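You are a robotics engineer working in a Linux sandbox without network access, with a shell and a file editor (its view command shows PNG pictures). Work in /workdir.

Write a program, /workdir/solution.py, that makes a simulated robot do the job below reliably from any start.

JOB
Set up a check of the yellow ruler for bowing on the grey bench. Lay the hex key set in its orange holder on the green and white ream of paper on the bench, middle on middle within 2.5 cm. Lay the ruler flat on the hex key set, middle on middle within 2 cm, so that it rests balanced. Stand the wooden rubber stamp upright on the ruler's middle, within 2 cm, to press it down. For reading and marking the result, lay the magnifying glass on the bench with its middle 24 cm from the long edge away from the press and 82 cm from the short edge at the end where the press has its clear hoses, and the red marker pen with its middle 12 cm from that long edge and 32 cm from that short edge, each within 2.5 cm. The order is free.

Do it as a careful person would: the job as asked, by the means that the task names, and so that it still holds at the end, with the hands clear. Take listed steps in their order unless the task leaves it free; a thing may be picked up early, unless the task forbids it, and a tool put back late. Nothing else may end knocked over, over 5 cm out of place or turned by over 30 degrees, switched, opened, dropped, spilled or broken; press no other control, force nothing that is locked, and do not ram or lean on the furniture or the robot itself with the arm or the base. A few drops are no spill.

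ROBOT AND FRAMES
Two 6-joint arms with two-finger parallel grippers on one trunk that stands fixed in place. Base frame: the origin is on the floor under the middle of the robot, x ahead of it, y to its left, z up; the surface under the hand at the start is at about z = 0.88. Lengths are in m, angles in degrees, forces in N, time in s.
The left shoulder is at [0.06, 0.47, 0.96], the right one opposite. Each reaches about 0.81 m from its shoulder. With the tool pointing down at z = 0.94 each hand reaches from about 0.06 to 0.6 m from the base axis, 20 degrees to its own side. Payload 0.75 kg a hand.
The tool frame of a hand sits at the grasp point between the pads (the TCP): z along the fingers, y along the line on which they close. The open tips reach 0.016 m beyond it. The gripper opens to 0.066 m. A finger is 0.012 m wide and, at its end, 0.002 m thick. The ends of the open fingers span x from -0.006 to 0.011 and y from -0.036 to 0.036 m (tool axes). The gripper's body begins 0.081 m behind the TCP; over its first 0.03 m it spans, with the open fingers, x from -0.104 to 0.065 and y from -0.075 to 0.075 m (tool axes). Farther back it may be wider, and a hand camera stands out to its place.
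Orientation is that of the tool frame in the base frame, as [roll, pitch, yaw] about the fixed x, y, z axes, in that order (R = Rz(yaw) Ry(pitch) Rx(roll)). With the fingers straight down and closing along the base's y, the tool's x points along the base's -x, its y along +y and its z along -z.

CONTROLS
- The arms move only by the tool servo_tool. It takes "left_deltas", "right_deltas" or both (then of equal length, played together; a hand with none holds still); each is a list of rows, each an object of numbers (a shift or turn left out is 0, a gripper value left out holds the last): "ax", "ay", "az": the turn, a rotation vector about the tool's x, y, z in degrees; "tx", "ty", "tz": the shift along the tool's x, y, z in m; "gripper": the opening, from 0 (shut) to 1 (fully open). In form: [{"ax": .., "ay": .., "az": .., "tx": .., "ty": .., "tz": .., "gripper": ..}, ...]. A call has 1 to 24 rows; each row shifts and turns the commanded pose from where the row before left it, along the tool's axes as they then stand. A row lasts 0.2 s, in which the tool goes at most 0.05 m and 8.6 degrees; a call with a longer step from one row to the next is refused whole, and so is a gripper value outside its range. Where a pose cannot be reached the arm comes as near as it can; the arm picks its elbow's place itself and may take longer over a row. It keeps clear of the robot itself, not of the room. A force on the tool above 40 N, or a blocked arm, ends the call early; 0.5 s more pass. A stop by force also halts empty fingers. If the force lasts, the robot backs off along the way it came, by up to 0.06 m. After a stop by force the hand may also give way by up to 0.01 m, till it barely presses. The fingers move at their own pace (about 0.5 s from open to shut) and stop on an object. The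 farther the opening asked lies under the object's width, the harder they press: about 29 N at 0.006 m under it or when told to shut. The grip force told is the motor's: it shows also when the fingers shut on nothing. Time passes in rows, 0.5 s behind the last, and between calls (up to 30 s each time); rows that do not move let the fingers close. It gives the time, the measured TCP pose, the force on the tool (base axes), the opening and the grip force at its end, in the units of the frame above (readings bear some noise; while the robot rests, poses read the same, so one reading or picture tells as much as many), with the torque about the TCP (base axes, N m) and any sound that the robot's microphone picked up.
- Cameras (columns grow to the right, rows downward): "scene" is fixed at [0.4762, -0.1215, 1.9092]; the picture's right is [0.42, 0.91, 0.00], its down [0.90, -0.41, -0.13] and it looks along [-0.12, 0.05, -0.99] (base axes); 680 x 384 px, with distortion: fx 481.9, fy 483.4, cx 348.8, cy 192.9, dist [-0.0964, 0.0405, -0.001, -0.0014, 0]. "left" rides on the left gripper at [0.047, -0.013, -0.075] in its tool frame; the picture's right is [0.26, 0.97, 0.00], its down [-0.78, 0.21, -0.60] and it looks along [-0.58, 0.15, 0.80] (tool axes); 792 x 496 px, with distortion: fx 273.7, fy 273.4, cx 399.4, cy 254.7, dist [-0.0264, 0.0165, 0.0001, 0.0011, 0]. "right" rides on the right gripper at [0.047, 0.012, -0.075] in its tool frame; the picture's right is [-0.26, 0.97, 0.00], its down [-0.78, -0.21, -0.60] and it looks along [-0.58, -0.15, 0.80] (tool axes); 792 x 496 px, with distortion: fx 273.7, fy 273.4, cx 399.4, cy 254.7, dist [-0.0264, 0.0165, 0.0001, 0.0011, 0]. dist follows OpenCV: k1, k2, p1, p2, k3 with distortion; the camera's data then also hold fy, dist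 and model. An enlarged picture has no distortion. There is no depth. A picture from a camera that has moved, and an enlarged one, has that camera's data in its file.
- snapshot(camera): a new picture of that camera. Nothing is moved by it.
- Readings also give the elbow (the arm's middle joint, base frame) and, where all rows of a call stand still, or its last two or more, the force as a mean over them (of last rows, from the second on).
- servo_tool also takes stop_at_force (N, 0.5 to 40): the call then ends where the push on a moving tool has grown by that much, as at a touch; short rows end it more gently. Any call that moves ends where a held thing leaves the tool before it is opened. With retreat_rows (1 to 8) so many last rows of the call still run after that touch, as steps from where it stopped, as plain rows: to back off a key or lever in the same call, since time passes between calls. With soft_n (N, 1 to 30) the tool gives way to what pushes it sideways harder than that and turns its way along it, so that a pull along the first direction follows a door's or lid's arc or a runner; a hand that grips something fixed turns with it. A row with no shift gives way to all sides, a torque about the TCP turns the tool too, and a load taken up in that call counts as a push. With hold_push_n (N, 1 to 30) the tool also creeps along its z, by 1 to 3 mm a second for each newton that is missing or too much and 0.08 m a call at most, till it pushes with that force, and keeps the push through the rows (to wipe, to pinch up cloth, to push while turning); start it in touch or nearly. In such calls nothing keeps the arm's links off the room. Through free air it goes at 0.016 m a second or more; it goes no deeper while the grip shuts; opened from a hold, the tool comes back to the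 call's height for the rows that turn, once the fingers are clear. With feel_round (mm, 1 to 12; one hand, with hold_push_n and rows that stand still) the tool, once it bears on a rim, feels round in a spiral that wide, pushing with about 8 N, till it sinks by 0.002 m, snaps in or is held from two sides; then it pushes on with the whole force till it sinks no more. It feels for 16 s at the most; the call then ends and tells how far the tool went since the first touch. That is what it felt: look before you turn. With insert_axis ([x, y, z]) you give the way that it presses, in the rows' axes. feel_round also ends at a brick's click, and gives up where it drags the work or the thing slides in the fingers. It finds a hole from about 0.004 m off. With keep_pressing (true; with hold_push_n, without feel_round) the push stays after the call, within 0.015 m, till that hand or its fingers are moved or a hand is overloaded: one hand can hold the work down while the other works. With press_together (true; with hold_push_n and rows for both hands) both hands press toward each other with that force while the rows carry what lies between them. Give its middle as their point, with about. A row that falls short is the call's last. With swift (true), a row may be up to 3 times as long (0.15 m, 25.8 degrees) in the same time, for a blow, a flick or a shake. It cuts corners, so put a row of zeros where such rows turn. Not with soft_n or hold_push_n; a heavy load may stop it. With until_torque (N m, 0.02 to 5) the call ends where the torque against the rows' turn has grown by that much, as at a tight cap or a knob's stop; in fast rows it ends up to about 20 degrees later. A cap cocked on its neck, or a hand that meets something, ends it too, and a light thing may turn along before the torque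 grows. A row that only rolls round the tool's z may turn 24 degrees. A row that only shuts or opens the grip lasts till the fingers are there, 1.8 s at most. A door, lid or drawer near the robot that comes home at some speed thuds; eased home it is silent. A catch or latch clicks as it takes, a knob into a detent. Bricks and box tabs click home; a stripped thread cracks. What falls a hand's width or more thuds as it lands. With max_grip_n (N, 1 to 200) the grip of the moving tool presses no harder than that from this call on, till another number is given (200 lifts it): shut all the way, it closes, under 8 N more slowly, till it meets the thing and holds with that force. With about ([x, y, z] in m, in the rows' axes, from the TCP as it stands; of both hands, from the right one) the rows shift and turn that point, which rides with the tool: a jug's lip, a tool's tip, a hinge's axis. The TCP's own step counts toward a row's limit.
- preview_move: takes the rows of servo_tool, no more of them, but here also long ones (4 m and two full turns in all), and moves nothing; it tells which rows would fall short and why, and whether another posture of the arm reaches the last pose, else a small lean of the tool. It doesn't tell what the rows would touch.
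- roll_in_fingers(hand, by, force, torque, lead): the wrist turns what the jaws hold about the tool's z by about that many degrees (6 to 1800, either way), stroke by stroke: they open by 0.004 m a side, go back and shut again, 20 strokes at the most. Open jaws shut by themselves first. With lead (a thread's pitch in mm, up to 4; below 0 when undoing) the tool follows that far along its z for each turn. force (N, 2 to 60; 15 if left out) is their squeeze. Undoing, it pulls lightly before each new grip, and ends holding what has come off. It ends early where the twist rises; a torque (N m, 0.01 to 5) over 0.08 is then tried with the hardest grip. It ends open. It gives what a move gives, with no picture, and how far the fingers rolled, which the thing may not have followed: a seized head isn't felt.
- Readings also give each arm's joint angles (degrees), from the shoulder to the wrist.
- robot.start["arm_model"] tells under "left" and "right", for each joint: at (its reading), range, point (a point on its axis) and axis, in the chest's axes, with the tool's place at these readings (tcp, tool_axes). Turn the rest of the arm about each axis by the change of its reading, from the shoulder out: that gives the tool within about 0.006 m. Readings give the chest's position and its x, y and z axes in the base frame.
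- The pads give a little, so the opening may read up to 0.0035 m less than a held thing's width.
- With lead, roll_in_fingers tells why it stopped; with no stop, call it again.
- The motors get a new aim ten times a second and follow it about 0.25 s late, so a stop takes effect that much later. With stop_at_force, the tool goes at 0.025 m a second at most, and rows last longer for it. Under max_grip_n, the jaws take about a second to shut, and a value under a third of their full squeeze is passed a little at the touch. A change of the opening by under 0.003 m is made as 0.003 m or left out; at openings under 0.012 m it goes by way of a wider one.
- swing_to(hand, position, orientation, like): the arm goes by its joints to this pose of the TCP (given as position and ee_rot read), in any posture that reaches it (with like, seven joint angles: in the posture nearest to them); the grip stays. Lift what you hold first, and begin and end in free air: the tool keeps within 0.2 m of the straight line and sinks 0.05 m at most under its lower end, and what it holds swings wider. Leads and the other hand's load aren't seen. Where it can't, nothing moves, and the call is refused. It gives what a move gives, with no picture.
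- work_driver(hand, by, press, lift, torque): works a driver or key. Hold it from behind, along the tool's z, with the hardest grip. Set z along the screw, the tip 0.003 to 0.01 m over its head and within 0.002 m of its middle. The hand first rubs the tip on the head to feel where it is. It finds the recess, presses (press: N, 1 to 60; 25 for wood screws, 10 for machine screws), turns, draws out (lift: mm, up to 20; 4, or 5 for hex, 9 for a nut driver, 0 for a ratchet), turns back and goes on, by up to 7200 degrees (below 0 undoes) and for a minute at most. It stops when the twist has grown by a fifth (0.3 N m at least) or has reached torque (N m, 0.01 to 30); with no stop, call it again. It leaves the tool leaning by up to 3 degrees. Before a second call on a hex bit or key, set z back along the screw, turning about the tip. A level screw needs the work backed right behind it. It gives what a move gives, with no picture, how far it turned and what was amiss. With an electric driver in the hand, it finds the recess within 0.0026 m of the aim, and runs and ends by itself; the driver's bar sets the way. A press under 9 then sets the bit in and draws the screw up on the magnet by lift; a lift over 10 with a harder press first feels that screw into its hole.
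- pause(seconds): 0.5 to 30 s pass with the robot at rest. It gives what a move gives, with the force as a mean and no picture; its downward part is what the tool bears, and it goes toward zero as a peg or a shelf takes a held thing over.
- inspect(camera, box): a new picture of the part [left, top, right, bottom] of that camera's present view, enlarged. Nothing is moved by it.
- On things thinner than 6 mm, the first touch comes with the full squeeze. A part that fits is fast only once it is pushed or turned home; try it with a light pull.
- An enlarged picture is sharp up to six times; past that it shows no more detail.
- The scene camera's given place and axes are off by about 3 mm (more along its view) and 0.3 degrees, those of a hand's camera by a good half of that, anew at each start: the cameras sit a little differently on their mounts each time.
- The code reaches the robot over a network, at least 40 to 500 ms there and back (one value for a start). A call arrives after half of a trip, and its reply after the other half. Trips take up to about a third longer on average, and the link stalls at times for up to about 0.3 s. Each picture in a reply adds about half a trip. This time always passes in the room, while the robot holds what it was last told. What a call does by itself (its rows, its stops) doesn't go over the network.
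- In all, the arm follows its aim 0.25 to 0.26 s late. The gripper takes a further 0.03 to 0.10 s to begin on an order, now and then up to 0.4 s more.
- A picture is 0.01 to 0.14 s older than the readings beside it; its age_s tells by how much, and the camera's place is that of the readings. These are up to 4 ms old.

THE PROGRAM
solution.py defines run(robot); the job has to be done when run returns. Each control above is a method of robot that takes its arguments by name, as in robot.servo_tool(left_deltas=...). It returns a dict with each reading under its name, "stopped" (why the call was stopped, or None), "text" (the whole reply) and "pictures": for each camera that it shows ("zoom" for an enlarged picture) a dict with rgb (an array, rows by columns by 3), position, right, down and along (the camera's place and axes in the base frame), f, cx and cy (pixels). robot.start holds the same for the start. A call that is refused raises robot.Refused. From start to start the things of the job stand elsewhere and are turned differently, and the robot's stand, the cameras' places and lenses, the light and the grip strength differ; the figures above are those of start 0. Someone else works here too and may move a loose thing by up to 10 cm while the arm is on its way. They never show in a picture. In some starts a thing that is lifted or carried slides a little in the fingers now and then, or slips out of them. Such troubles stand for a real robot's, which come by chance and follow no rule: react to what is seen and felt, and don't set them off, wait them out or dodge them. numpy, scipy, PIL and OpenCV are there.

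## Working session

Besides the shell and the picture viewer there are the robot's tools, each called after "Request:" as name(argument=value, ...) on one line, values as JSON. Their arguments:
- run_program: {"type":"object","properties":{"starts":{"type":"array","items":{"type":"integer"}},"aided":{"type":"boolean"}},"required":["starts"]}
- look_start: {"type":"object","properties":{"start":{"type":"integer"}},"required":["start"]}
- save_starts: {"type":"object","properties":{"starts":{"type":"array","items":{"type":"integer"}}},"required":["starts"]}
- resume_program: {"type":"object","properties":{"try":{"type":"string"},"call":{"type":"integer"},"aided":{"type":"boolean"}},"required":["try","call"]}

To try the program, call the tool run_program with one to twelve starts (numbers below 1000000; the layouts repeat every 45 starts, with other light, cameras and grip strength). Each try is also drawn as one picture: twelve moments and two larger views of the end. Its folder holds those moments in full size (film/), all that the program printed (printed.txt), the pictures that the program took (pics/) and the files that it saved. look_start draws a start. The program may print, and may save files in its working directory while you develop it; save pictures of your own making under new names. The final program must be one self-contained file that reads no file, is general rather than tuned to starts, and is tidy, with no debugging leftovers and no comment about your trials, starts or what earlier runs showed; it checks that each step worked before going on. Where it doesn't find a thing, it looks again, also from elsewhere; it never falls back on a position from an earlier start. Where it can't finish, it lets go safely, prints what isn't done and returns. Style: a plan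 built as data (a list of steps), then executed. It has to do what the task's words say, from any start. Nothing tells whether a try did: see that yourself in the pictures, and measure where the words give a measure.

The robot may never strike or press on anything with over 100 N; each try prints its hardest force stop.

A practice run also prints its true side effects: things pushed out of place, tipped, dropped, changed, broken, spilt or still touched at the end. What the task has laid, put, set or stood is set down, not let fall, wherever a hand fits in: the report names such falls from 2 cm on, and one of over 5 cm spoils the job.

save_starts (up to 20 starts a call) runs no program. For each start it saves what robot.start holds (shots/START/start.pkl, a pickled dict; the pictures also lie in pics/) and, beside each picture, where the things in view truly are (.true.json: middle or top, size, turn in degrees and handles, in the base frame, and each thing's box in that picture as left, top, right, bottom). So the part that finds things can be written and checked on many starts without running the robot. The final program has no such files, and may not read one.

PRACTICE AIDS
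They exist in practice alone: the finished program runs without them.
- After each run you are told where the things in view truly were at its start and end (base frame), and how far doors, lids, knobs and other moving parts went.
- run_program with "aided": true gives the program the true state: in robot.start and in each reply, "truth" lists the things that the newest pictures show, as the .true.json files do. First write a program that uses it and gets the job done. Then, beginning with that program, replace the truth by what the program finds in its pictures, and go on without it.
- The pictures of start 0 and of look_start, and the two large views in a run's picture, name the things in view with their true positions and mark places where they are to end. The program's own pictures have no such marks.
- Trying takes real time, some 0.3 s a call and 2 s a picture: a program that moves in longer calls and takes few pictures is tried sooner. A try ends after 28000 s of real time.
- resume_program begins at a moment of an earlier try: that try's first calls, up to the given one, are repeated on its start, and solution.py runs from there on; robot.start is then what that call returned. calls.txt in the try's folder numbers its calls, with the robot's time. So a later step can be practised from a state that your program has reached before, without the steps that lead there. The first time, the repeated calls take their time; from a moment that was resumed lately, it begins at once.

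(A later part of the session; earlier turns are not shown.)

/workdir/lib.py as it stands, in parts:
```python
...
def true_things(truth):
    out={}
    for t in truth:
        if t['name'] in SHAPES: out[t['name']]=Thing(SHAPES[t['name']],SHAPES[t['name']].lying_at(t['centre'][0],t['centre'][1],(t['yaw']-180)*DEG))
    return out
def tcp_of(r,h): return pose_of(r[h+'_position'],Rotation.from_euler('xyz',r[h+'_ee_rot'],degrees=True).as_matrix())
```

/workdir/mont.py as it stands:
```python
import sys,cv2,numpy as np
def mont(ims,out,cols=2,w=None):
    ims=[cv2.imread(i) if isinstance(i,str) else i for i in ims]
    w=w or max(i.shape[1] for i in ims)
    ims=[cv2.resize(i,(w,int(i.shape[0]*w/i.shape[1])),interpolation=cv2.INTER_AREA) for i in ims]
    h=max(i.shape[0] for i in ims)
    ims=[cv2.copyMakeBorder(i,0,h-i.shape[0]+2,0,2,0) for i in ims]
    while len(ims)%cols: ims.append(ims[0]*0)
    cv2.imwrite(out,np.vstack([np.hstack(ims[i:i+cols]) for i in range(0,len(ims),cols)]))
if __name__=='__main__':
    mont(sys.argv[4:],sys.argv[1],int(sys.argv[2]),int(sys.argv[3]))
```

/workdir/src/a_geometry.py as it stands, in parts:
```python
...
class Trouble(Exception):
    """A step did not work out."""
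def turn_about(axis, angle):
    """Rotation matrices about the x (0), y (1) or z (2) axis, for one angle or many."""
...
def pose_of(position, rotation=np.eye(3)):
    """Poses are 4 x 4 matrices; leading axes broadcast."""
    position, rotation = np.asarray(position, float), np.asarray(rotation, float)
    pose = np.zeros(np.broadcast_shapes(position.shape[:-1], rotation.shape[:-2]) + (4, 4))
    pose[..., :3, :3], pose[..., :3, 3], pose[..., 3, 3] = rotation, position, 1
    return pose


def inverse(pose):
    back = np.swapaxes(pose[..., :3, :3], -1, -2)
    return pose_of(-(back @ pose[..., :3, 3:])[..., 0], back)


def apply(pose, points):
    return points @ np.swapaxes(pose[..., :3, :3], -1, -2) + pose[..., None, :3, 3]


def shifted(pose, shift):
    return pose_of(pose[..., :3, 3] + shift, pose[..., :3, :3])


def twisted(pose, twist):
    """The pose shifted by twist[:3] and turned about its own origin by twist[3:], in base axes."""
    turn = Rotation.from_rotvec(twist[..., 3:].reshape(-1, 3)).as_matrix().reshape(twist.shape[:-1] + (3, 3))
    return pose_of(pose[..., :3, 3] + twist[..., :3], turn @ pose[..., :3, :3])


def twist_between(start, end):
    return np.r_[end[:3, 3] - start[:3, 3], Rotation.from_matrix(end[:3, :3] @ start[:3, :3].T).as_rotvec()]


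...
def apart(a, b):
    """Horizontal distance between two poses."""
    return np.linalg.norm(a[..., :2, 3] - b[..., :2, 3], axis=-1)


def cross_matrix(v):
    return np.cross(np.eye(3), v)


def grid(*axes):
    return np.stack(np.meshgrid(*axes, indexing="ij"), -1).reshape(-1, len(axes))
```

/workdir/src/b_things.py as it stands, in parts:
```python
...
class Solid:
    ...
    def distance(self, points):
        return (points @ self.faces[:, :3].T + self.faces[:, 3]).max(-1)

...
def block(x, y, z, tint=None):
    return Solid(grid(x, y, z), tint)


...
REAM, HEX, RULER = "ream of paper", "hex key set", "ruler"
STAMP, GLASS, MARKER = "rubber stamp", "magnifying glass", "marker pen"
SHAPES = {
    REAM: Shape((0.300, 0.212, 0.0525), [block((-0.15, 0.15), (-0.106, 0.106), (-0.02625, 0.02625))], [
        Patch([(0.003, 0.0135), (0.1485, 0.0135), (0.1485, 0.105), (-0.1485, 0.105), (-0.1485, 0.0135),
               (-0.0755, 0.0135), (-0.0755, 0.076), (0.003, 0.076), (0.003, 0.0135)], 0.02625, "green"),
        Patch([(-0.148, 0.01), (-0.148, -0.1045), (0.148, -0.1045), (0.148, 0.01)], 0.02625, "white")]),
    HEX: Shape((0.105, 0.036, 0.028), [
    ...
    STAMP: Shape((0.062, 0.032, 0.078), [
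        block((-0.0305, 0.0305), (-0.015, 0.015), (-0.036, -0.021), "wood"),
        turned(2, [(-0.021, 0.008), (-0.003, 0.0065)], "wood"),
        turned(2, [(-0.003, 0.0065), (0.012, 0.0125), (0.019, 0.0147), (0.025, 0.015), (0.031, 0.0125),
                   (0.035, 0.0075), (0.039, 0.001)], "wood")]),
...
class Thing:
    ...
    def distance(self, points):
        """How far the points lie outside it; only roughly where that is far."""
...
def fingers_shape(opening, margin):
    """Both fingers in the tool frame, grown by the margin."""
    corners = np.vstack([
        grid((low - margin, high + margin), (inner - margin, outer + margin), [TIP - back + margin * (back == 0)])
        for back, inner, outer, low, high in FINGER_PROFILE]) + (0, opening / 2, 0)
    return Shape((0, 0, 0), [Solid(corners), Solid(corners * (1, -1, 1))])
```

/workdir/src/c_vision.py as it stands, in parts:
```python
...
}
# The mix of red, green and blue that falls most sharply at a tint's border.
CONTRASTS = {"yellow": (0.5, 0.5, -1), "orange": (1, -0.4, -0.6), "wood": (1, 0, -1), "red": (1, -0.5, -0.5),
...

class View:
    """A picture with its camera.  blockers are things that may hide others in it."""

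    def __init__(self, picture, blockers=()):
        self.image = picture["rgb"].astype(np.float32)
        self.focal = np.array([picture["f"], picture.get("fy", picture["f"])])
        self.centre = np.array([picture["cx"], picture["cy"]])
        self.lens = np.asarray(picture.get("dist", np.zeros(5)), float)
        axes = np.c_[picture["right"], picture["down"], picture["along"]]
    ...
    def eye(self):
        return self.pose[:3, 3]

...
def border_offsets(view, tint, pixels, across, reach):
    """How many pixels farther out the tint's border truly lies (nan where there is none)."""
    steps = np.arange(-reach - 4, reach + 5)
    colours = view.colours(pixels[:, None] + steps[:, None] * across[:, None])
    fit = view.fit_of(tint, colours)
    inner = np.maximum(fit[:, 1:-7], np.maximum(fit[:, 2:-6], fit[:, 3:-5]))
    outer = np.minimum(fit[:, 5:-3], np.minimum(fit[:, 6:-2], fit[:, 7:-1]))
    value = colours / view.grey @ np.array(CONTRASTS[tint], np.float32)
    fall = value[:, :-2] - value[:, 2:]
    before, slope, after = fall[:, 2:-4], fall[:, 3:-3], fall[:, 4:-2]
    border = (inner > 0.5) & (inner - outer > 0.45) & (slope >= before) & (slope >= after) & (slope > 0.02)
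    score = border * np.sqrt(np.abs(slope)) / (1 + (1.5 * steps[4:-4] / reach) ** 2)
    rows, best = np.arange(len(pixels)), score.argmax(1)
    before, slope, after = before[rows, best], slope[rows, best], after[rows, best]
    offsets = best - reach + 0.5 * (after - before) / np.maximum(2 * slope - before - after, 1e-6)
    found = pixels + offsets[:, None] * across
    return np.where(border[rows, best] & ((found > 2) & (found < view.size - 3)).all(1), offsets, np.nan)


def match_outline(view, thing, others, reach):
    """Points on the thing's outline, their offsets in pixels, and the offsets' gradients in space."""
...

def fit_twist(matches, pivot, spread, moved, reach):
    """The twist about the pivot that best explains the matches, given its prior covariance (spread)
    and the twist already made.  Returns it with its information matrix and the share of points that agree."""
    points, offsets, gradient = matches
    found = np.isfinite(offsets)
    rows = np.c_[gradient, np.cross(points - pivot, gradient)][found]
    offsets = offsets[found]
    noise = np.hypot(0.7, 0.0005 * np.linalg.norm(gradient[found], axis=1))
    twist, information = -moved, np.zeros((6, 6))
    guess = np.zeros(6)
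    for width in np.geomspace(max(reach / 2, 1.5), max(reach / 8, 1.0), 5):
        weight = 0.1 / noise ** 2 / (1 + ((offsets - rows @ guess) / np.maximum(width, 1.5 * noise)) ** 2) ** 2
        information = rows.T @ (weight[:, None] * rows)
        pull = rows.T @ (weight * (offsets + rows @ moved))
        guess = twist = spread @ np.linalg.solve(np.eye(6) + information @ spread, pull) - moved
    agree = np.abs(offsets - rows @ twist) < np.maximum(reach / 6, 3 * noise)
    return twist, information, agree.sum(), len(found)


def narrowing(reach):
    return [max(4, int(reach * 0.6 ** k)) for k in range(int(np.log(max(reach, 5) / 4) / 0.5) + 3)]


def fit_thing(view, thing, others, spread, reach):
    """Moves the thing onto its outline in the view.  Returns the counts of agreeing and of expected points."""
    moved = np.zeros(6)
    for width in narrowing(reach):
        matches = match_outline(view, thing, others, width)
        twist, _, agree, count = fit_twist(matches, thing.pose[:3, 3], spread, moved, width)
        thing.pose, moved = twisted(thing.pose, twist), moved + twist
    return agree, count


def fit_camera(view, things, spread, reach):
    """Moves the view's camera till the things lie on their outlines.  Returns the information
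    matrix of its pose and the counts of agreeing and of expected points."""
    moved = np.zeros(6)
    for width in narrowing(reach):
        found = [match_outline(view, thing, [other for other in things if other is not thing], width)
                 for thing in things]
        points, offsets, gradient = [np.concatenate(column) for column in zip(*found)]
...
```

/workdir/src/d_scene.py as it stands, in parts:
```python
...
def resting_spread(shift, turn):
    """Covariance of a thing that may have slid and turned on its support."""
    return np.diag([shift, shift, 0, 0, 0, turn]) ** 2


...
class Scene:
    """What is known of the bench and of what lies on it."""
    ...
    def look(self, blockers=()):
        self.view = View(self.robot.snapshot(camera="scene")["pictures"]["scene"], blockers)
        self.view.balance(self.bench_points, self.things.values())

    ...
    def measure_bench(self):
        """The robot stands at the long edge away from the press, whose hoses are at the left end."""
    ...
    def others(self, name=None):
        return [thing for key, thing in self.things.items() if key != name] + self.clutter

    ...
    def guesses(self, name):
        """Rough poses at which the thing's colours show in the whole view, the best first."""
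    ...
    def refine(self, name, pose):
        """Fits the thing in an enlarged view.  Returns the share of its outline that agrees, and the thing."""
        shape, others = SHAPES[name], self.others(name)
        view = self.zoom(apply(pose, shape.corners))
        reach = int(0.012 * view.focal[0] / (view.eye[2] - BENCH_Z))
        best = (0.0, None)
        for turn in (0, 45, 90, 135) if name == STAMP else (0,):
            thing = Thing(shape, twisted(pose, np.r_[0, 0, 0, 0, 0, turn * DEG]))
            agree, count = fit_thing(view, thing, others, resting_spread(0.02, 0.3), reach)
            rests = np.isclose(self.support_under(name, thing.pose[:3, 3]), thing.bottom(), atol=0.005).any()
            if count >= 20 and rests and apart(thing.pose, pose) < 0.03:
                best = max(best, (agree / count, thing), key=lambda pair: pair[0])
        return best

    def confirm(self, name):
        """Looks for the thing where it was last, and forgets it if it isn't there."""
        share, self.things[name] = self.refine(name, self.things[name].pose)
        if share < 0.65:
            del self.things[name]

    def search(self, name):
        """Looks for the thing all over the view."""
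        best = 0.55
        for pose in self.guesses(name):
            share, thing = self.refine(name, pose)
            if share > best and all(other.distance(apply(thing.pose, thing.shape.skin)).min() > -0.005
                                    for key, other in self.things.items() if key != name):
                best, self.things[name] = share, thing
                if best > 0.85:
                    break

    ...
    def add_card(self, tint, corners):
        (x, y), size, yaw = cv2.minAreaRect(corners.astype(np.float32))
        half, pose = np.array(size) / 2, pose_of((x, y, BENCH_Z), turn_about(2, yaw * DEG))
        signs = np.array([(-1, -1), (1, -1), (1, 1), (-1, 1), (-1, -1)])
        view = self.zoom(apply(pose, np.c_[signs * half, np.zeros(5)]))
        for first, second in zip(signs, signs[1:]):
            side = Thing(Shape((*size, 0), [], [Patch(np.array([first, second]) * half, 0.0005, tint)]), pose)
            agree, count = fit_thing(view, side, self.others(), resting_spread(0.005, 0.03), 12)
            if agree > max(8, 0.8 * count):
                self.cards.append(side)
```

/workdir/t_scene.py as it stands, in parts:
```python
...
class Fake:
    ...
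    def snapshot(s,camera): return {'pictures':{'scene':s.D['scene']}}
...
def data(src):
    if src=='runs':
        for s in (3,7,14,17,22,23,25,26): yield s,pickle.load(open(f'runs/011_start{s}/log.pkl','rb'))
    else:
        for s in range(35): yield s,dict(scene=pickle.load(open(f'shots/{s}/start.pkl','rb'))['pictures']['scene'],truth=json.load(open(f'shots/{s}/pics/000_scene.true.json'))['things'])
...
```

View /workdir/pics/a.png

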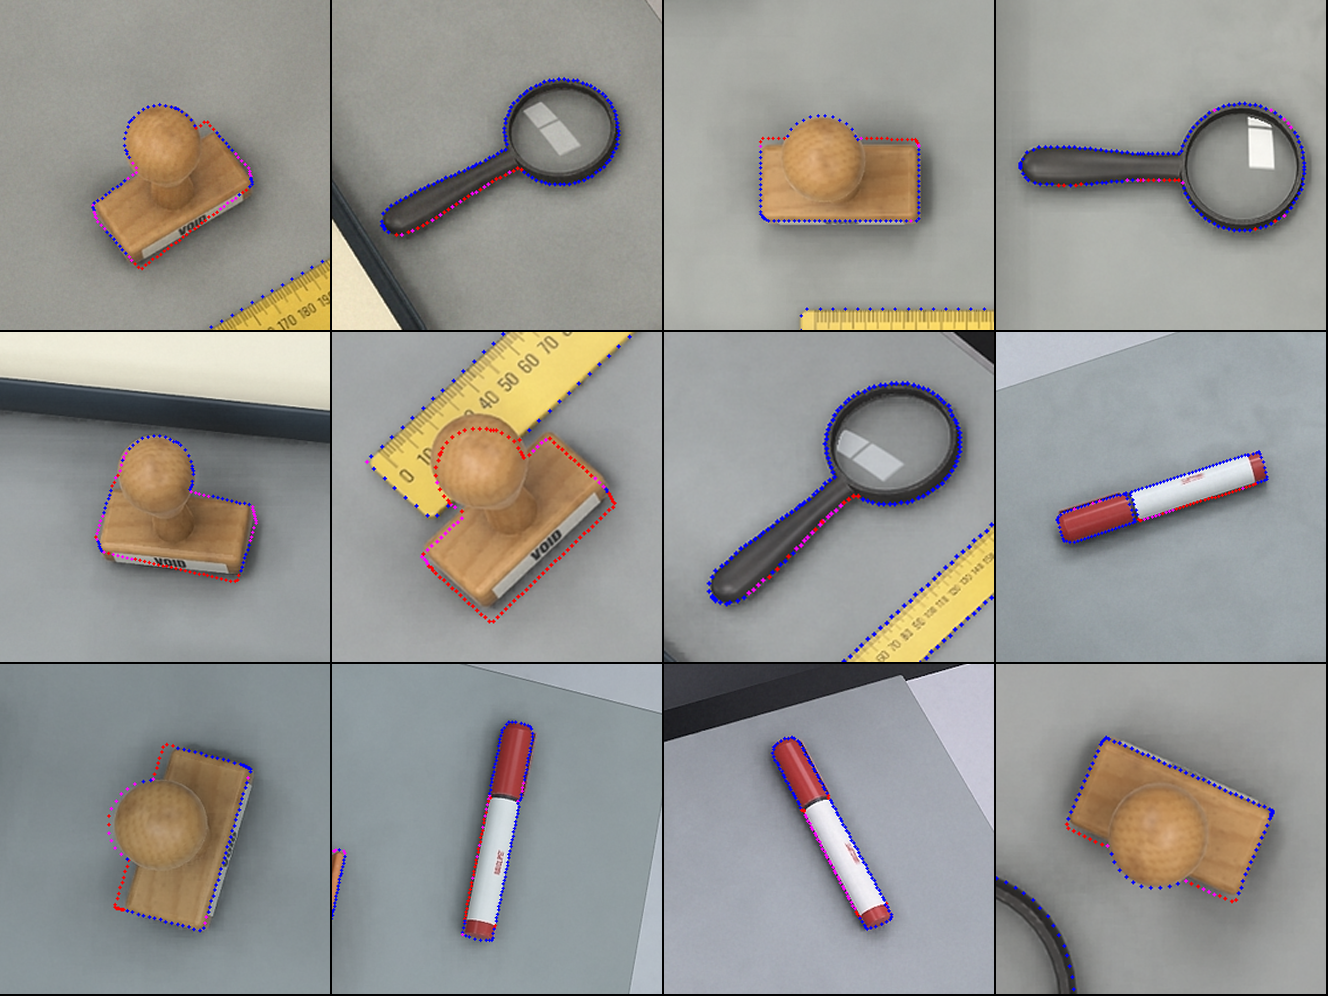

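```bash
cd /workdir && python3 - <<'E'
p='src/b_things.py'; s=open(p).read()
s=s.replace('''(-0.015, 0.015), (-0.036, -0.021), "wood"),
''','''(-0.015, 0.015), (-0.036, -0.021), "wood"),
        block((-0.027, 0.027), (-0.0154, 0.0154), (-0.039, -0.03)),
''')
open(p,'w').write(s)
p='src/c_vision.py'; s=open(p).read()
a=s.index('# The mix of red'); b=s.index('class View')
s=s[:a]+'''# Mixes of red, green and blue, one of which falls sharply at a tint's border.
CONTRASTS = {"yellow": [(0.5, 0.5, -1)], "orange": [(1, -0.4, -0.6)], "wood": [(1, 0, -1), (0, -0.5, 0)],
             "red": [(1, -0.5, -0.5)], "green": [(-0.7, 0.6, -0.5)], "blue": [(-0.6, 0.1, 1)],
             "white": [(0.3, 0.4, 0.3)], "dark": [(-0.3, -0.4, -0.3)]}


'''+s[b:]
s=s.replace('''np.array(CONTRASTS[tint], np.float32)
    fall = value[:, :-2] - value[:, 2:]
''','''np.array(CONTRASTS[tint], np.float32).T
    fall = (value[:, :-2] - value[:, 2:]).max(-1)
''')
a=s.index('def fit_twist')
s=s[:a]+'''def fit_twist(matches, pivot, spread, moved, reach):
    """The twist about the pivot that best explains the matches, given its prior covariance (spread)
    and the twist already made.  Returns it with its information matrix."""
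    points, offsets, gradient = (column[np.isfinite(matches[1])] for column in matches)
    rows = np.c_[gradient, np.cross(points - pivot, gradient)]
    noise = np.hypot(0.7, 0.0005 * np.linalg.norm(gradient, axis=1))
    twist = np.zeros(6)
    for width in np.geomspace(max(reach / 2, 1.5), max(reach / 8, 1.0), 5):
        weight = 0.1 / noise ** 2 / (1 + ((offsets - rows @ twist) / np.maximum(width, 1.5 * noise)) ** 2) ** 2
        information = rows.T @ (weight[:, None] * rows)
        pull = rows.T @ (weight * (offsets + rows @ moved))
        twist = spread @ np.linalg.solve(np.eye(6) + information @ spread, pull) - moved
    return twist, information


def agreement(view, thing, others):
    """The share of the thing's outline that shows where it should, with extra weight on its ends or sides,
    whichever are worse.  None if too little of it is in view."""
    points, offsets, gradient = match_outline(view, thing, others, 8)
    if len(points) < 15:
        return None
    scale = np.linalg.norm(gradient, axis=1)
    agree = np.abs(np.nan_to_num(offsets, nan=99)) < 3 * np.hypot(0.7, 0.0005 * scale)
    facing = (gradient @ thing.pose[:3, :2] / scale[:, None]).T ** 2
    return (agree.mean() + min([agree.mean()] + [row @ agree / row.sum() for row in facing if row.sum() > 3])) / 2


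def narrowing(reach):
    return [max(4, int(reach * 0.6 ** k)) for k in range(int(np.log(max(reach, 5) / 4) / 0.5) + 3)]


def fit_thing(view, thing, others, spread, reach):
    """Moves the thing onto its outline in the view, searching so many pixels far.  Returns the agreement."""
    moved = np.zeros(6)
    for width in narrowing(reach):
        twist, _ = fit_twist(match_outline(view, thing, others, width), thing.pose[:3, 3], spread, moved, width)
        thing.pose, moved = twisted(thing.pose, twist), moved + twist
    return agreement(view, thing, others) or 0.0


def fit_camera(view, things, spread, reach):
    """Moves the view's camera, and the blockers that ride with it, till the things lie on their outlines.
    Returns the information matrix of its pose and the share of the outlines that were found."""
    moved = np.zeros(6)
    for width in narrowing(reach):
        found = [match_outline(view, thing, [other for other in things if other is not thing], width)
                 for thing in things]
        points, offsets, gradient = [np.concatenate(column) for column in zip(*found)]
        twist, information = fit_twist((points, offsets, -gradient), view.eye, spread, moved, width)
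        change = twisted(view.pose, twist) @ inverse(view.pose)
        view.pose, moved = change @ view.pose, moved + twist
        view.blockers = [Thing(blocker.shape, change @ blocker.pose) for blocker in view.blockers]
    return information, np.isfinite(offsets).sum() / max(len(offsets), 40)
'''
open(p,'w').write(s)
p='src/d_scene.py'; s=open(p).read()
s=s.replace("agree, count = fit_thing(view, thing, others, resting_spread(0.02, 0.3), reach)","share = fit_thing(view, thing, others, resting_spread(0.02, 0.3), reach)")
s=s.replace("if count >= 20 and rests and","if rests and").replace("(agree / count, thing)","(share, thing)")
s=s.replace('''            agree, count = fit_thing(view, side, self.others(), resting_spread(0.005, 0.03), 12)
            if agree > max(8, 0.8 * count):
''','''            if fit_thing(view, side, self.others(), resting_spread(0.005, 0.03), 12) > 0.8:
''')
open(p,'w').write(s)
E
cat > t3.py <<'E'
from t_scene import *
for s,D in list(data('runs'))+[d for d in data('shots') if d[0] in (4,14,22,18,20,30)]:
    F=Fake(D); S=Scene(F); S.look(); S.measure_bench(); T=true_things(D['truth']); o=''
    for n in SHAPES:
        F.name=n; o+=' | '+n[:3]
        for p in S.guesses(n):
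            sh,t=S.refine(n,p); o+=f" {sh:.2f}{'*' if t and apart(t.pose,T[n].pose)<.015 else ''}"
        S.search(n)
    print(s,o, (twist_between(T[STAMP].pose,S.things[STAMP].pose)*[1e3,1e3,0,0,0,57]).round()[[0,1,5]]-np.r_[(S.things[REAM].pose-T[REAM].pose)[:2,3]*1e3,0].round())
E
python3 t3.py
```

```text
3  | rea 1.00* 0.26 0.24 | hex 0.96* 0.15 0.21 | rul 0.00 1.00* 0.00 0.43 0.00 0.40 | rub 0.67* 0.70 0.25 | mag 0.74* 0.46 0.41 | mar 0.96* 0.17 0.36 [  0.  -1. 178.]
7  | rea 1.00* 0.25 0.30 | hex 0.91* 0.29 0.47 | rul 1.00* 0.40 0.42 | rub 0.90* 0.71 0.27 | mag 0.82* 0.43 0.42 | mar 0.91* 0.21 0.37 [  0.   0. 176.]
14  | rea 0.86* 0.29 0.25 | hex 0.98* 0.36 0.41 | rul 1.00* 0.38 0.45 | rub 0.52 0.85* 0.04 | mag 0.90* 0.44 0.39 | mar 0.93* 0.18 0.37 [ 0.  1. -6.]
17  | rea 0.85* 0.24 0.27 | hex 0.96* 0.14 0.33 | rul 0.95* 0.42 0.35 | rub 0.85 0.65* 0.65* 0.26 | mag 0.79* 0.53 0.42 | mar 0.97* 0.23 0.29 [  1.  -1. 179.]
22  | rea 0.88* 0.24 0.25 | hex 1.00* 0.23 0.21 | rul 1.00* 0.39 0.43 | rub 1.00* 0.33 0.42 | mag 0.97* 0.52 0.41 | mar 0.71* 0.22 0.15 [ 2. -1. -0.]
23  | rea 1.00* 0.26 0.24 | hex 0.92* 0.39 0.33 | rul 0.99* 0.41 0.38 | rub 0.92* 0.42 0.29 | mag 0.83* 0.42 0.42 | mar 0.69* 0.34 0.27 [1. 2. 0.]
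25  | rea 1.00* 0.26 0.25 | hex 0.99* 0.34 0.34 | rul 0.99* 0.38 0.38 | rub 0.90* 0.18 0.24 | mag 0.82* 0.54 0.42 | mar 0.69* 0.35 0.31 [0. 2. 1.]
26  | rea 1.00* 0.25 0.26 | hex 0.96* 0.20 0.10 | rul 1.00* 0.38 0.39 | rub 0.77* 0.27 0.34 | mag 1.00* 0.43 0.43 | mar 0.72* 0.21 0.22 [-1. -1. -0.]
4  | rea 0.91* 0.36 0.23 | hex 0.87* 0.37 0.31 | rul 0.00 1.00* 0.34 0.00 0.44 | rub 0.88* 0.88* 0.88 0.19 | mag 0.53* 0.58 0.44 | mar 0.92* 0.37 0.24 [-1.  1.  1.]
14  | rea 1.00* 0.29 0.25 | hex 0.88* 0.36 0.41 | rul 1.00* 0.38 0.45 | rub 0.88 0.95* 0.16 | mag 0.63* 0.80 0.72 | mar 0.98* 0.18 0.37 [ 1.  0. -4.]
18  | rea 1.00* 0.25 0.24 | hex 0.85* 0.33 0.31 | rul 1.00* 0.39 0.41 | rub 0.38 0.77* 0.08 | mag 1.00* 0.50 0.44 | mar 0.96* 0.14 0.19 [-2.  7. 14.]
20  | rea 0.88* 0.26 0.24 | hex 0.90* 0.40 0.31 | rul 0.96* 0.42 0.40 | rub 0.97* 0.61 0.25 | mag 0.96* 0.58 0.44 | mar 0.98* 0.25 0.27 [-2. -2.  5.]
22  | rea 0.90* 0.26 0.23 | hex 0.78* 0.20 0.19 | rul 1.00* 0.38 0.42 | rub 0.98* 0.41 0.02 | mag 0.75* 0.84 0.56 | mar 0.86* 0.22 0.15 [ 1. -1. -1.]
30  | rea 1.00* 0.27 0.25 | hex 0.65* 0.33 0.24 | rul 1.00* 0.42 0.40 | rub 0.94* 1.00 0.28 | mag 0.88* 0.49 0.39 | mar 0.99* 0.15 0.24 [0. 2. 0.]
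```

```bash
cd /workdir && sed -i 's/if share < 0.65:/if share < 0.55:/; s/^        best = 0.55$/        best = 0.58/' src/d_scene.py && cat > src/e_arm.py <<'E'

# ---------------------------------------------------------------------------------------- arms

UPPER_ARM, FOREARM, HAND, CRANK = 0.30594, 0.3, 0.1997, np.arctan2(0.06, 0.3)
JOINT_RANGE = DEG * np.array([(-170, -100, 25, -160, 14, -168), (170, 66, 165, 160, 121, 168)])
FRICTION_LAG = DEG * np.array([0.11, 0.85, 0.32, 0.11, 0.15, 0.15])
SAG_PER_TORQUE = DEG * np.array([0, 0.2, 0.05, 1.1, 1.0, 0])
# Expected sizes of what sets the true tool apart from its readings: joint offsets, flex under the arm's weight,
# a twist of the hand, a shift of the shoulder, and a rest that holds only near the posture where it was seen.
ERROR_SIZES = np.r_[[2.2 * DEG] * 6, DEG * np.array([0.1, 0.5, 1.0, 1.0]), [0.003] * 3, [0.4 * DEG] * 3,
                    [0.007] * 3, [0.0025] * 3, [0.4 * DEG] * 3]


def tool_turn(yaw, lean):
    """Fingers down, then leaning forward by lean, then turned about the vertical by yaw."""
    return turn_about(2, yaw) @ turn_about(1, np.pi - lean)


def in_range(joints):
    return ((joints > JOINT_RANGE[0]) & (joints < JOINT_RANGE[1])).all(-1)


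class Kinematics:
    """One arm's geometry, and what has been learnt of its errors.  Joints are always as they are read."""

    def __init__(self, side):
        self.shoulder = np.array([0.06, 0.47 * side, 0.96])
        self.errors, self.spread = np.zeros(len(ERROR_SIZES)), np.diag(ERROR_SIZES ** 2)
        self.seen_at = np.zeros(6)

    def chain(self, joints):
        """The tool's pose as it is read, each joint's axis, and a point on each axis."""
        turn, lift, bend, roll, pitch, spin = np.moveaxis(joints, -1, 0)
        base = turn_about(2, turn)
        elbow = self.shoulder + UPPER_ARM * (base @ turn_about(1, lift + CRANK))[..., 2]
        forearm = base @ turn_about(1, lift + bend) @ turn_about(2, roll)
        wrist = elbow + FOREARM * forearm[..., 2]
        tool = forearm @ turn_about(1, pitch) @ turn_about(2, spin)
        shoulder = np.broadcast_to(self.shoulder, elbow.shape)
        axes = np.stack([base[..., 2], base[..., 1], base[..., 1], forearm[..., 2], forearm[..., 1], tool[..., 2]], -2)
        return (pose_of(wrist + HAND * tool[..., 2], tool), axes,
                np.stack([shoulder, shoulder, elbow, wrist, wrist, wrist], -2))

    def solve(self, pose):
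        """The joints at which the tool is read at this pose; the elbow comes out straight where it is too far."""
        x, y, z = np.moveaxis(pose[..., :3, 3] - HAND * pose[..., :3, 2] - self.shoulder, -1, 0)
        turn = np.arctan2(y, x)
        cosine = (x * x + y * y + z * z - UPPER_ARM ** 2 - FOREARM ** 2) / (2 * UPPER_ARM * FOREARM)
        bend = np.arccos(np.clip(cosine, -1, 1))
        lift = np.arctan2(np.hypot(x, y), z) - np.arctan2(FOREARM * np.sin(bend), UPPER_ARM + FOREARM * np.cos(bend))
        rest = turn_about(1, -lift - bend) @ turn_about(2, -turn) @ pose[..., :3, :3]
        return np.stack([turn, lift - CRANK, bend + CRANK, np.arctan2(rest[..., 1, 2], rest[..., 0, 2]),
                         np.arccos(np.clip(rest[..., 2, 2], -1, 1)), np.arctan2(rest[..., 2, 1], -rest[..., 2, 0])], -1)

    def weight_torques(self, joints):
        pose, axes, points = self.chain(joints)
        loads = [(7.8, points[..., 1:3, :].mean(-2), 2), (7.8, points[..., 2:4, :].mean(-2), 3),
                 (8.8, points[..., 3, :] + 0.08 * pose[..., :3, 2], 6)]
        return sum((axes * np.cross(centre[..., None, :] - points, -weight * UP)).sum(-1) * (np.arange(6) < carriers)
                   for weight, centre, carriers in loads)

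    def nearness(self, joints):
        return np.exp(-np.linalg.norm(joints - self.seen_at, axis=-1) / 0.6)

    def error_effects(self, joints):
        """The tool's twist for a unit of each error."""
        pose, axes, points = self.chain(joints)
        effects = np.zeros(joints.shape[:-1] + (6, len(ERROR_SIZES)))
        effects[..., :3, :6] = np.swapaxes(np.cross(axes, pose[..., None, :3, 3] - points), -1, -2)
        effects[..., 3:, :6] = np.swapaxes(axes, -1, -2)
        effects[..., 6:10] = effects[..., 1:5] * self.weight_torques(joints)[..., None, 1:5]
        effects[..., :3, 10:13] = effects[..., 3:, 13:16] = pose[..., :3, :3]
        effects[..., :3, 16:19] = np.eye(3)
        effects[..., 19:] = np.eye(6) * self.nearness(joints)[..., None, None]
        return effects

    def true_pose(self, joints):
        return twisted(self.chain(joints)[0], self.error_effects(joints) @ self.errors)

    def joints_for(self, pose, rounds=3):
        """The joints at which the tool truly is at this pose."""
        joints = self.solve(pose)
        for _ in range(rounds):
            joints = self.solve(twisted(pose, -self.error_effects(joints) @ self.errors))
        return joints

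    def expect(self, joints, eye):
        """Readies the estimate for a look from here.  Returns how the errors move a camera at that place."""
        keep = np.r_[np.ones(19), np.full(6, self.nearness(joints))]
        self.errors, self.seen_at = keep * self.errors, joints
        self.spread = np.outer(keep, keep) * self.spread + np.diag((1.02 - keep ** 2) * (keep < 1) * ERROR_SIZES ** 2)
        lever = np.eye(6)
        lever[:3, 3:] = -cross_matrix(eye - self.chain(joints)[0][:3, 3])
        return lever @ self.error_effects(joints)

    def learn(self, effects, twist, information):
        """Takes in that the camera was fitted by this twist, with this information matrix."""
        shared = self.spread @ effects.T
        prior = effects @ shared
        self.errors = self.errors + shared @ np.linalg.solve(prior, twist)
        self.spread = self.spread - shared @ information @ np.linalg.solve(np.eye(6) + prior @ information, shared.T)


class Arm(Kinematics):
    """Moves one arm so that its tool truly gets where it is sent."""

    def __init__(self, robot, hand):
        side = 1 if hand == "left" else -1
        super().__init__(side)
        self.robot, self.hand = robot, hand
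        self.rest_pose = pose_of((0.10, 0.28 * side, 1.12), tool_turn(-70 * DEG * side, 0))
        self.lookouts = [pose_of((x, y * side, z), tool_turn(yaw * DEG * side, lean * DEG)) for x, y, z, yaw, lean in (
            (0.33, 0.15, 1.10, -25, -10), (0.28, 0.40, 1.14, 0, -15), (0.24, 0.10, 1.12, -60, -15))]
        self.joints = self.width = self.command = None
        self.way, self.trim = np.zeros(6), np.zeros(6)
        self.read(robot.start)

    @property
    def pose(self):
        return self.true_pose(self.joints)

    def read(self, reply):
        turn = Rotation.from_euler("xyz", reply[self.hand + "_ee_rot"], degrees=True).as_matrix()
        self.joints = self.solve(pose_of(reply[self.hand + "_position"], turn))
        self.width = reply[self.hand + "_width"]

    def run_rows(self, rows):
        for first in range(0, len(rows), 24):
            reply = self.robot.servo_tool(**{self.hand + "_deltas": rows[first:first + 24]})
            self.read(reply)
            if reply["stopped"]:
                self.command, self.way, self.trim = self.chain(self.aims(self.joints, 0))[0], np.zeros(6), np.zeros(6)
                raise Trouble(f"the {self.hand} arm stopped: {reply['stopped']}")

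    def aims(self, joints, way):
        """What the joints must be told to get there, against their friction and the arm's weight."""
        return joints + FRICTION_LAG * way - SAG_PER_TORQUE * self.weight_torques(joints) + self.trim

    def follow(self, path, speed=0.03):
        """Goes along a path of joints, by at most speed metres a row."""
        rows, last = [], self.joints
        for joints in path:
            self.way = np.where(np.abs(joints - last) > 0.03 * DEG, np.sign(joints - last), self.way)
            start, twist = self.command, twist_between(self.command, self.chain(self.aims(joints, self.way))[0])
            count = int(max(np.linalg.norm(twist[:3]) / speed, np.linalg.norm(twist[3:]) / (7 * DEG))) + 1
            for part in range(count):
                step = twist.reshape(2, 3) / count @ self.command[:3, :3]
                rows.append(dict(zip(("tx", "ty", "tz", "ax", "ay", "az"), map(float, (*step[0], *step[1] / DEG)))))
                self.command = twisted(start, twist * (part + 1) / count)
            last = joints
        self.run_rows(rows + [{"tx": 0.0}])

    def line_to(self, pose, speed=0.012):
        start = self.pose
        twist = twist_between(start, pose)
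        count = int(np.linalg.norm(twist[:3]) / speed) + 1
        self.follow(self.joints_for(twisted(start, np.linspace(0, twist, count + 1)[1:])))

    def settle_at(self, pose, within=0.0012):
        """Goes there, and corrects what the soft joints leave over."""
        joints = self.joints_for(pose)
        self.line_to(pose)
        for _ in range(4):
            twist = twist_between(self.pose, pose)
            if np.linalg.norm(twist[:3]) < within and np.linalg.norm(twist[3:]) < 0.6 * DEG:
                break
            self.trim = self.trim + np.clip(0.8 * (joints - self.joints), -DEG, DEG)
            self.follow([joints])

    def lower_till_touch(self, pose, deepest):
        """Sinks in small steps from this pose till the readings stop following, then takes the push off."""
        step, heights = 0.002, [self.pose[2, 3]]
        for count in range(1, int(deepest / step) + 1):
            self.follow([self.joints_for(shifted(pose, -count * step * UP))])
            heights.append(self.pose[2, 3])
            behind = heights[-1] - heights[0] + count * step
            if count > 1 and behind > 1.5 * step and heights[-3] - heights[-1] < 0.8 * step:
                return True
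        return False

    def ease_off(self):
        """Tells the joints to be where they are."""
        self.follow([self.joints])

    def grip(self, opening):
        self.run_rows([{"gripper": float(np.clip(opening / FULL_OPENING, 0, 1))}, {"tx": 0.0}])

    def swing_to(self, pose):
        angles = Rotation.from_matrix(pose[:3, :3]).as_euler("xyz", degrees=True)
        self.read(self.robot.swing_to(hand=self.hand, position=pose[:3, 3].tolist(), orientation=angles.tolist()))
        self.command, self.way, self.trim = pose, np.zeros(6), np.zeros(6)

    def picture(self):
        """The hand camera's view, placed where it is thought to be, with the fingers as blockers."""
        view = View(self.robot.snapshot(camera=self.hand)["pictures"][self.hand])
        effects = self.expect(self.joints, view.eye)
        view.pose = self.pose @ inverse(self.chain(self.joints)[0]) @ view.pose
        view.blockers = [Thing(fingers_shape(self.width, 0.003), self.pose)]
        return view, effects
E
cat > src/f_planner.py <<'E'

# ------------------------------------------------------------------------------------- planning

# How each thing is taken across its long side: its width there, the height of the pinch above its middle,
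# how far the tips reach below the pinch, places along it, and how far from the best one (the first) is still good.
Grip = namedtuple("Grip", "width height depths places leeway")
GRIPS = {
    HEX: Grip(0.036, 0.005, (0.009, 0.002), (0, -0.015, 0.015, -0.03, 0.03, -0.042, 0.042), 0.025),
    RULER: Grip(0.034, 0.0, (0.0015,), (0, *(0.015 * k for k in range(-8, 9) if k)), 0.035),
    STAMP: Grip(0.030, 0.024, (0.011,), (0,), 1.0),
    GLASS: Grip(0.018, 0.0, (0.009,), (0.008, 0.02, 0.035), 0.02),
    MARKER: Grip(0.018, 0.0, (0.009,), (0, -0.03, 0.02, 0.035, -0.045, 0.05, -0.058, 0.06), 0.045),
}
HOVER = 0.02
HAND_POINTS = np.vstack([
    grid((-0.025, 0.025), np.linspace(-0.075, 0.075, 7), [-0.081]),
    grid((0.033, 0.062), (-0.028, 0, 0.028), (-0.06, -0.085)), grid([0.065], (-0.028, 0.028), [-0.11]),
    grid((-0.065, -0.104), (-0.03, 0, 0.03), [-0.081]), grid((-0.05, 0.05), (-0.04, 0.04), (-0.15, -0.2))])
Move = namedtuple("Move", "cost arm name grasp start end")


def finger_points(opening):
    profile = np.array(FINGER_PROFILE)
    back = np.array([0, 0.008, 0.016, 0.025, 0.035, 0.045, 0.055, 0.07])
    outer, low, high = (np.interp(back, profile[:, 0], profile[:, k]) for k in (2, 3, 4))
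    return np.vstack([np.c_[x, side * (opening / 2 + outer), TIP - back] for x in (low, high) for side in (-1, 1)])


def excess(value, scale):
    return (np.maximum(value, 0) / scale) ** 2


def room(points, things):
    """For each row of points, how far they stay from the things."""
    least = np.full(points.shape[:-2], 0.04)
    for thing in things:
        least = np.minimum(least, thing.distance(points).min(-1))
    return least


def grasps_of(name):
    """Poses of the tool in the thing's frame, and a cost for each."""
    grip = GRIPS[name]
    turns = np.arange(0, 360, 15 if name == STAMP else 180)
    leans = np.arange(-45, 66 if name == STAMP else 46, 7.5)
    place, depth, turn, lean = grid(grip.places, grip.depths, DEG * turns, DEG * leans).T
    corner = np.maximum(0.006 - depth / 2, 0) * np.clip(lean / (15 * DEG), -1, 1)
    back = (depth - (0.006 - np.abs(corner)) * np.abs(np.sin(lean))) / np.cos(lean)
    pinch = np.c_[0.002 + corner, 0 * back, TIP - back]
    poses = pose_of(np.c_[place, 0 * place, 0 * place + grip.height], tool_turn(turn, lean)) @ pose_of(-pinch)
    costs = (((place - grip.places[0]) / grip.leeway) ** 2 + 0.6 * (lean / (45 * DEG)) ** 2
             + excess(-lean, 40 * DEG) + 1.0 * (depth < grip.depths[0]))
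    clear = room(apply(poses, HAND_POINTS), [Thing(SHAPES[name], np.eye(4))]) > 0.004
    return poses[clear], costs[clear]


def finger_room(name, tools, level, obstacles):
    """Room beside the fingers, shut on the thing, whose underside is at that level."""
    return room(apply(tools, finger_points(GRIPS[name].width)),
                [thing for thing in obstacles if thing.top() > level + 0.002])


def hand_room(arm, tools, joints, obstacles):
    """Room round the hand's body and the forearm."""
    elbow, wrist = np.moveaxis(arm.chain(joints)[2][..., 2:4, :], -2, 0)
    forearm = np.moveaxis(np.linspace(elbow, wrist, 7), 0, -2) - 0.04 * UP
    points = np.concatenate([apply(tools, HAND_POINTS), forearm], -2)
    return np.minimum(room(points, obstacles), points[..., 2].min(-1) - BENCH_Z)


def hold_costs(arm, name, grasps, poses, obstacles):
    """How awkward each grasp (rows) is with the thing at each pose (columns); infinite where it won't do."""
    tools = poses[None] @ grasps[:, None]
    costs = np.full(tools.shape[:2], np.inf)
    wrists = tools[..., :3, 3] - HAND * tools[..., :3, 2]
    near = np.linalg.norm(wrists - arm.shoulder, axis=-1) < UPPER_ARM + FOREARM + 0.02
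    near[near] = (np.abs(arm.solve(tools[near]) - JOINT_RANGE.mean(0)) < np.ptp(JOINT_RANGE, axis=0) / 2 + 0.3).all(-1)
    if not near.any():
        return costs
    joints, above = (arm.joints_for(shifted(tools[near], rise * UP), 1) for rise in (0, HOVER))
    reached = in_range(joints) & in_range(above)
    near[near], joints, above = reached, joints[reached], above[reached]
    levels = np.broadcast_to(apply(poses, SHAPES[name].corners)[..., 2].min(-1).round(3), near.shape)[near]
    fingers = np.zeros(len(levels))
    for level in np.unique(levels):
        fingers[levels == level] = finger_room(name, tools[near][levels == level], level, obstacles)
    body = hand_room(arm, tools[near], joints, obstacles)
    cost = (excess(45 * DEG - above[:, 2], 14 * DEG) + excess(30 * DEG - joints[:, 4], 15 * DEG)
            + 0.5 * (joints[:, 3] / (70 * DEG)) ** 2 + 0.5 * (joints[:, 5] / (120 * DEG)) ** 2
            + excess(0.02 - fingers, 0.007) + excess(0.025 - body, 0.012))
    costs[near] = np.where((fingers > 0.005) & (body > 0.005), cost, np.inf)
    return costs


def lying_costs(name, poses, obstacles):
    """How tight it is for the thing at each pose."""
    points = apply(poses, SHAPES[name].skin)
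    least = np.full(len(poses), 0.04)
    for thing in obstacles:
        beside = thing.top() > points[..., 2].min(-1) + 0.002
        least[beside] = np.minimum(least[beside], room(points[beside], [thing]))
    return np.where(least > 0.003, excess(0.016 - least, 0.007), np.inf)


def best_moves(arms, name, start, ends, end_costs, obstacles):
    """For each end, the best move from the start with one grasp."""
    grasps, grasp_costs = grasps_of(name)
    moves = [Move(np.inf, None, name, None, start, end) for end in ends]
    usable = np.flatnonzero(np.isfinite(end_costs))
    for arm in arms:
        taking = grasp_costs + hold_costs(arm, name, grasps, start[None], obstacles)[:, 0]
        rows = np.argsort(taking)[:min(150, np.isfinite(taking).sum())]
        if len(rows) and len(usable):
            costs = taking[rows, None] + hold_costs(arm, name, grasps[rows], ends[usable], obstacles) + end_costs[usable]
            for column, row, cost in zip(usable, rows[costs.argmin(0)], costs.min(0)):
                if cost < moves[column].cost:
                    moves[column] = Move(cost, arm, name, grasps[row], start, ends[column])
    return moves


def onward_costs(arms, name, starts, ends, end_costs, obstacles):
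    """For each start, the cost of the best move to any of the ends."""
    grasps, grasp_costs = grasps_of(name)
    best, usable = np.full(len(starts), np.inf), np.isfinite(end_costs)
    for arm in arms if usable.any() else ():
        laying = grasp_costs + (hold_costs(arm, name, grasps, ends[usable], obstacles) + end_costs[usable]).min(1)
        rows = np.argsort(laying)[:min(24, np.isfinite(laying).sum())]
        if len(rows):
            best = np.minimum(best, (laying[rows, None] + hold_costs(arm, name, grasps[rows], starts, obstacles)).min(0))
    return best


def route(arm, goal, load, obstacles, margin):
    """Joints along a low way from where the tool is to the goal, on which the hand and its load
    (points in the tool frame) pass over everything by the margin.  None if there is no such way."""
    ends = np.array([arm.joints, arm.joints_for(goal)])
    heights = arm.pose[2, 3], goal[2, 3]
    count = int(max(apart(arm.pose, goal) / 0.012, np.abs(ends[1] - ends[0]).max() / (3 * DEG))) + 2
    share = np.linspace(0, 1, count)
    points = np.vstack([load, HAND_POINTS])
    for fold in DEG * np.array([0, 20, 40]):
        path = ends[0] + share[:, None] * (ends[1] - ends[0]) + np.outer(np.sin(np.pi * share), (0, -fold / 2, fold, 0, 0, 0))
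        poses = arm.true_pose(path)
        poses[:, 2, 3] = np.linspace(*heights, count)
        for _ in range(60):
            spots = apply(poses, points)
            tight = np.minimum(room(spots, obstacles), spots[..., 2].min(-1) - BENCH_Z)
            away = np.abs(spots[None, (0, -1)] - spots[:, None])[..., :2].max((-1, -2))
            tight = tight < np.minimum(margin, 0.002 + 0.7 * away.min(1))
            tight[[0, -1]] = False
            if not tight.any():
                break
            poses[np.convolve(tight, (1, 1, 1))[1:-1] > 0, 2, 3] += 0.005
        rising = [shifted(poses[0], (z - poses[0, 2, 3]) * UP) for z in np.arange(heights[0], poses[0, 2, 3], 0.012)[1:]]
        sinking = [shifted(goal, (z - heights[1]) * UP) for z in np.arange(heights[1], poses[-1, 2, 3], 0.012)[::-1]]
        path = arm.joints_for(np.array([*rising, *poses, *sinking]))
        if (path[:, 2] > CRANK + 5 * DEG).all() and np.abs(np.diff(path, axis=0)).max() < 45 * DEG:
            return path
    return None
E
```

```text
(no output)
```

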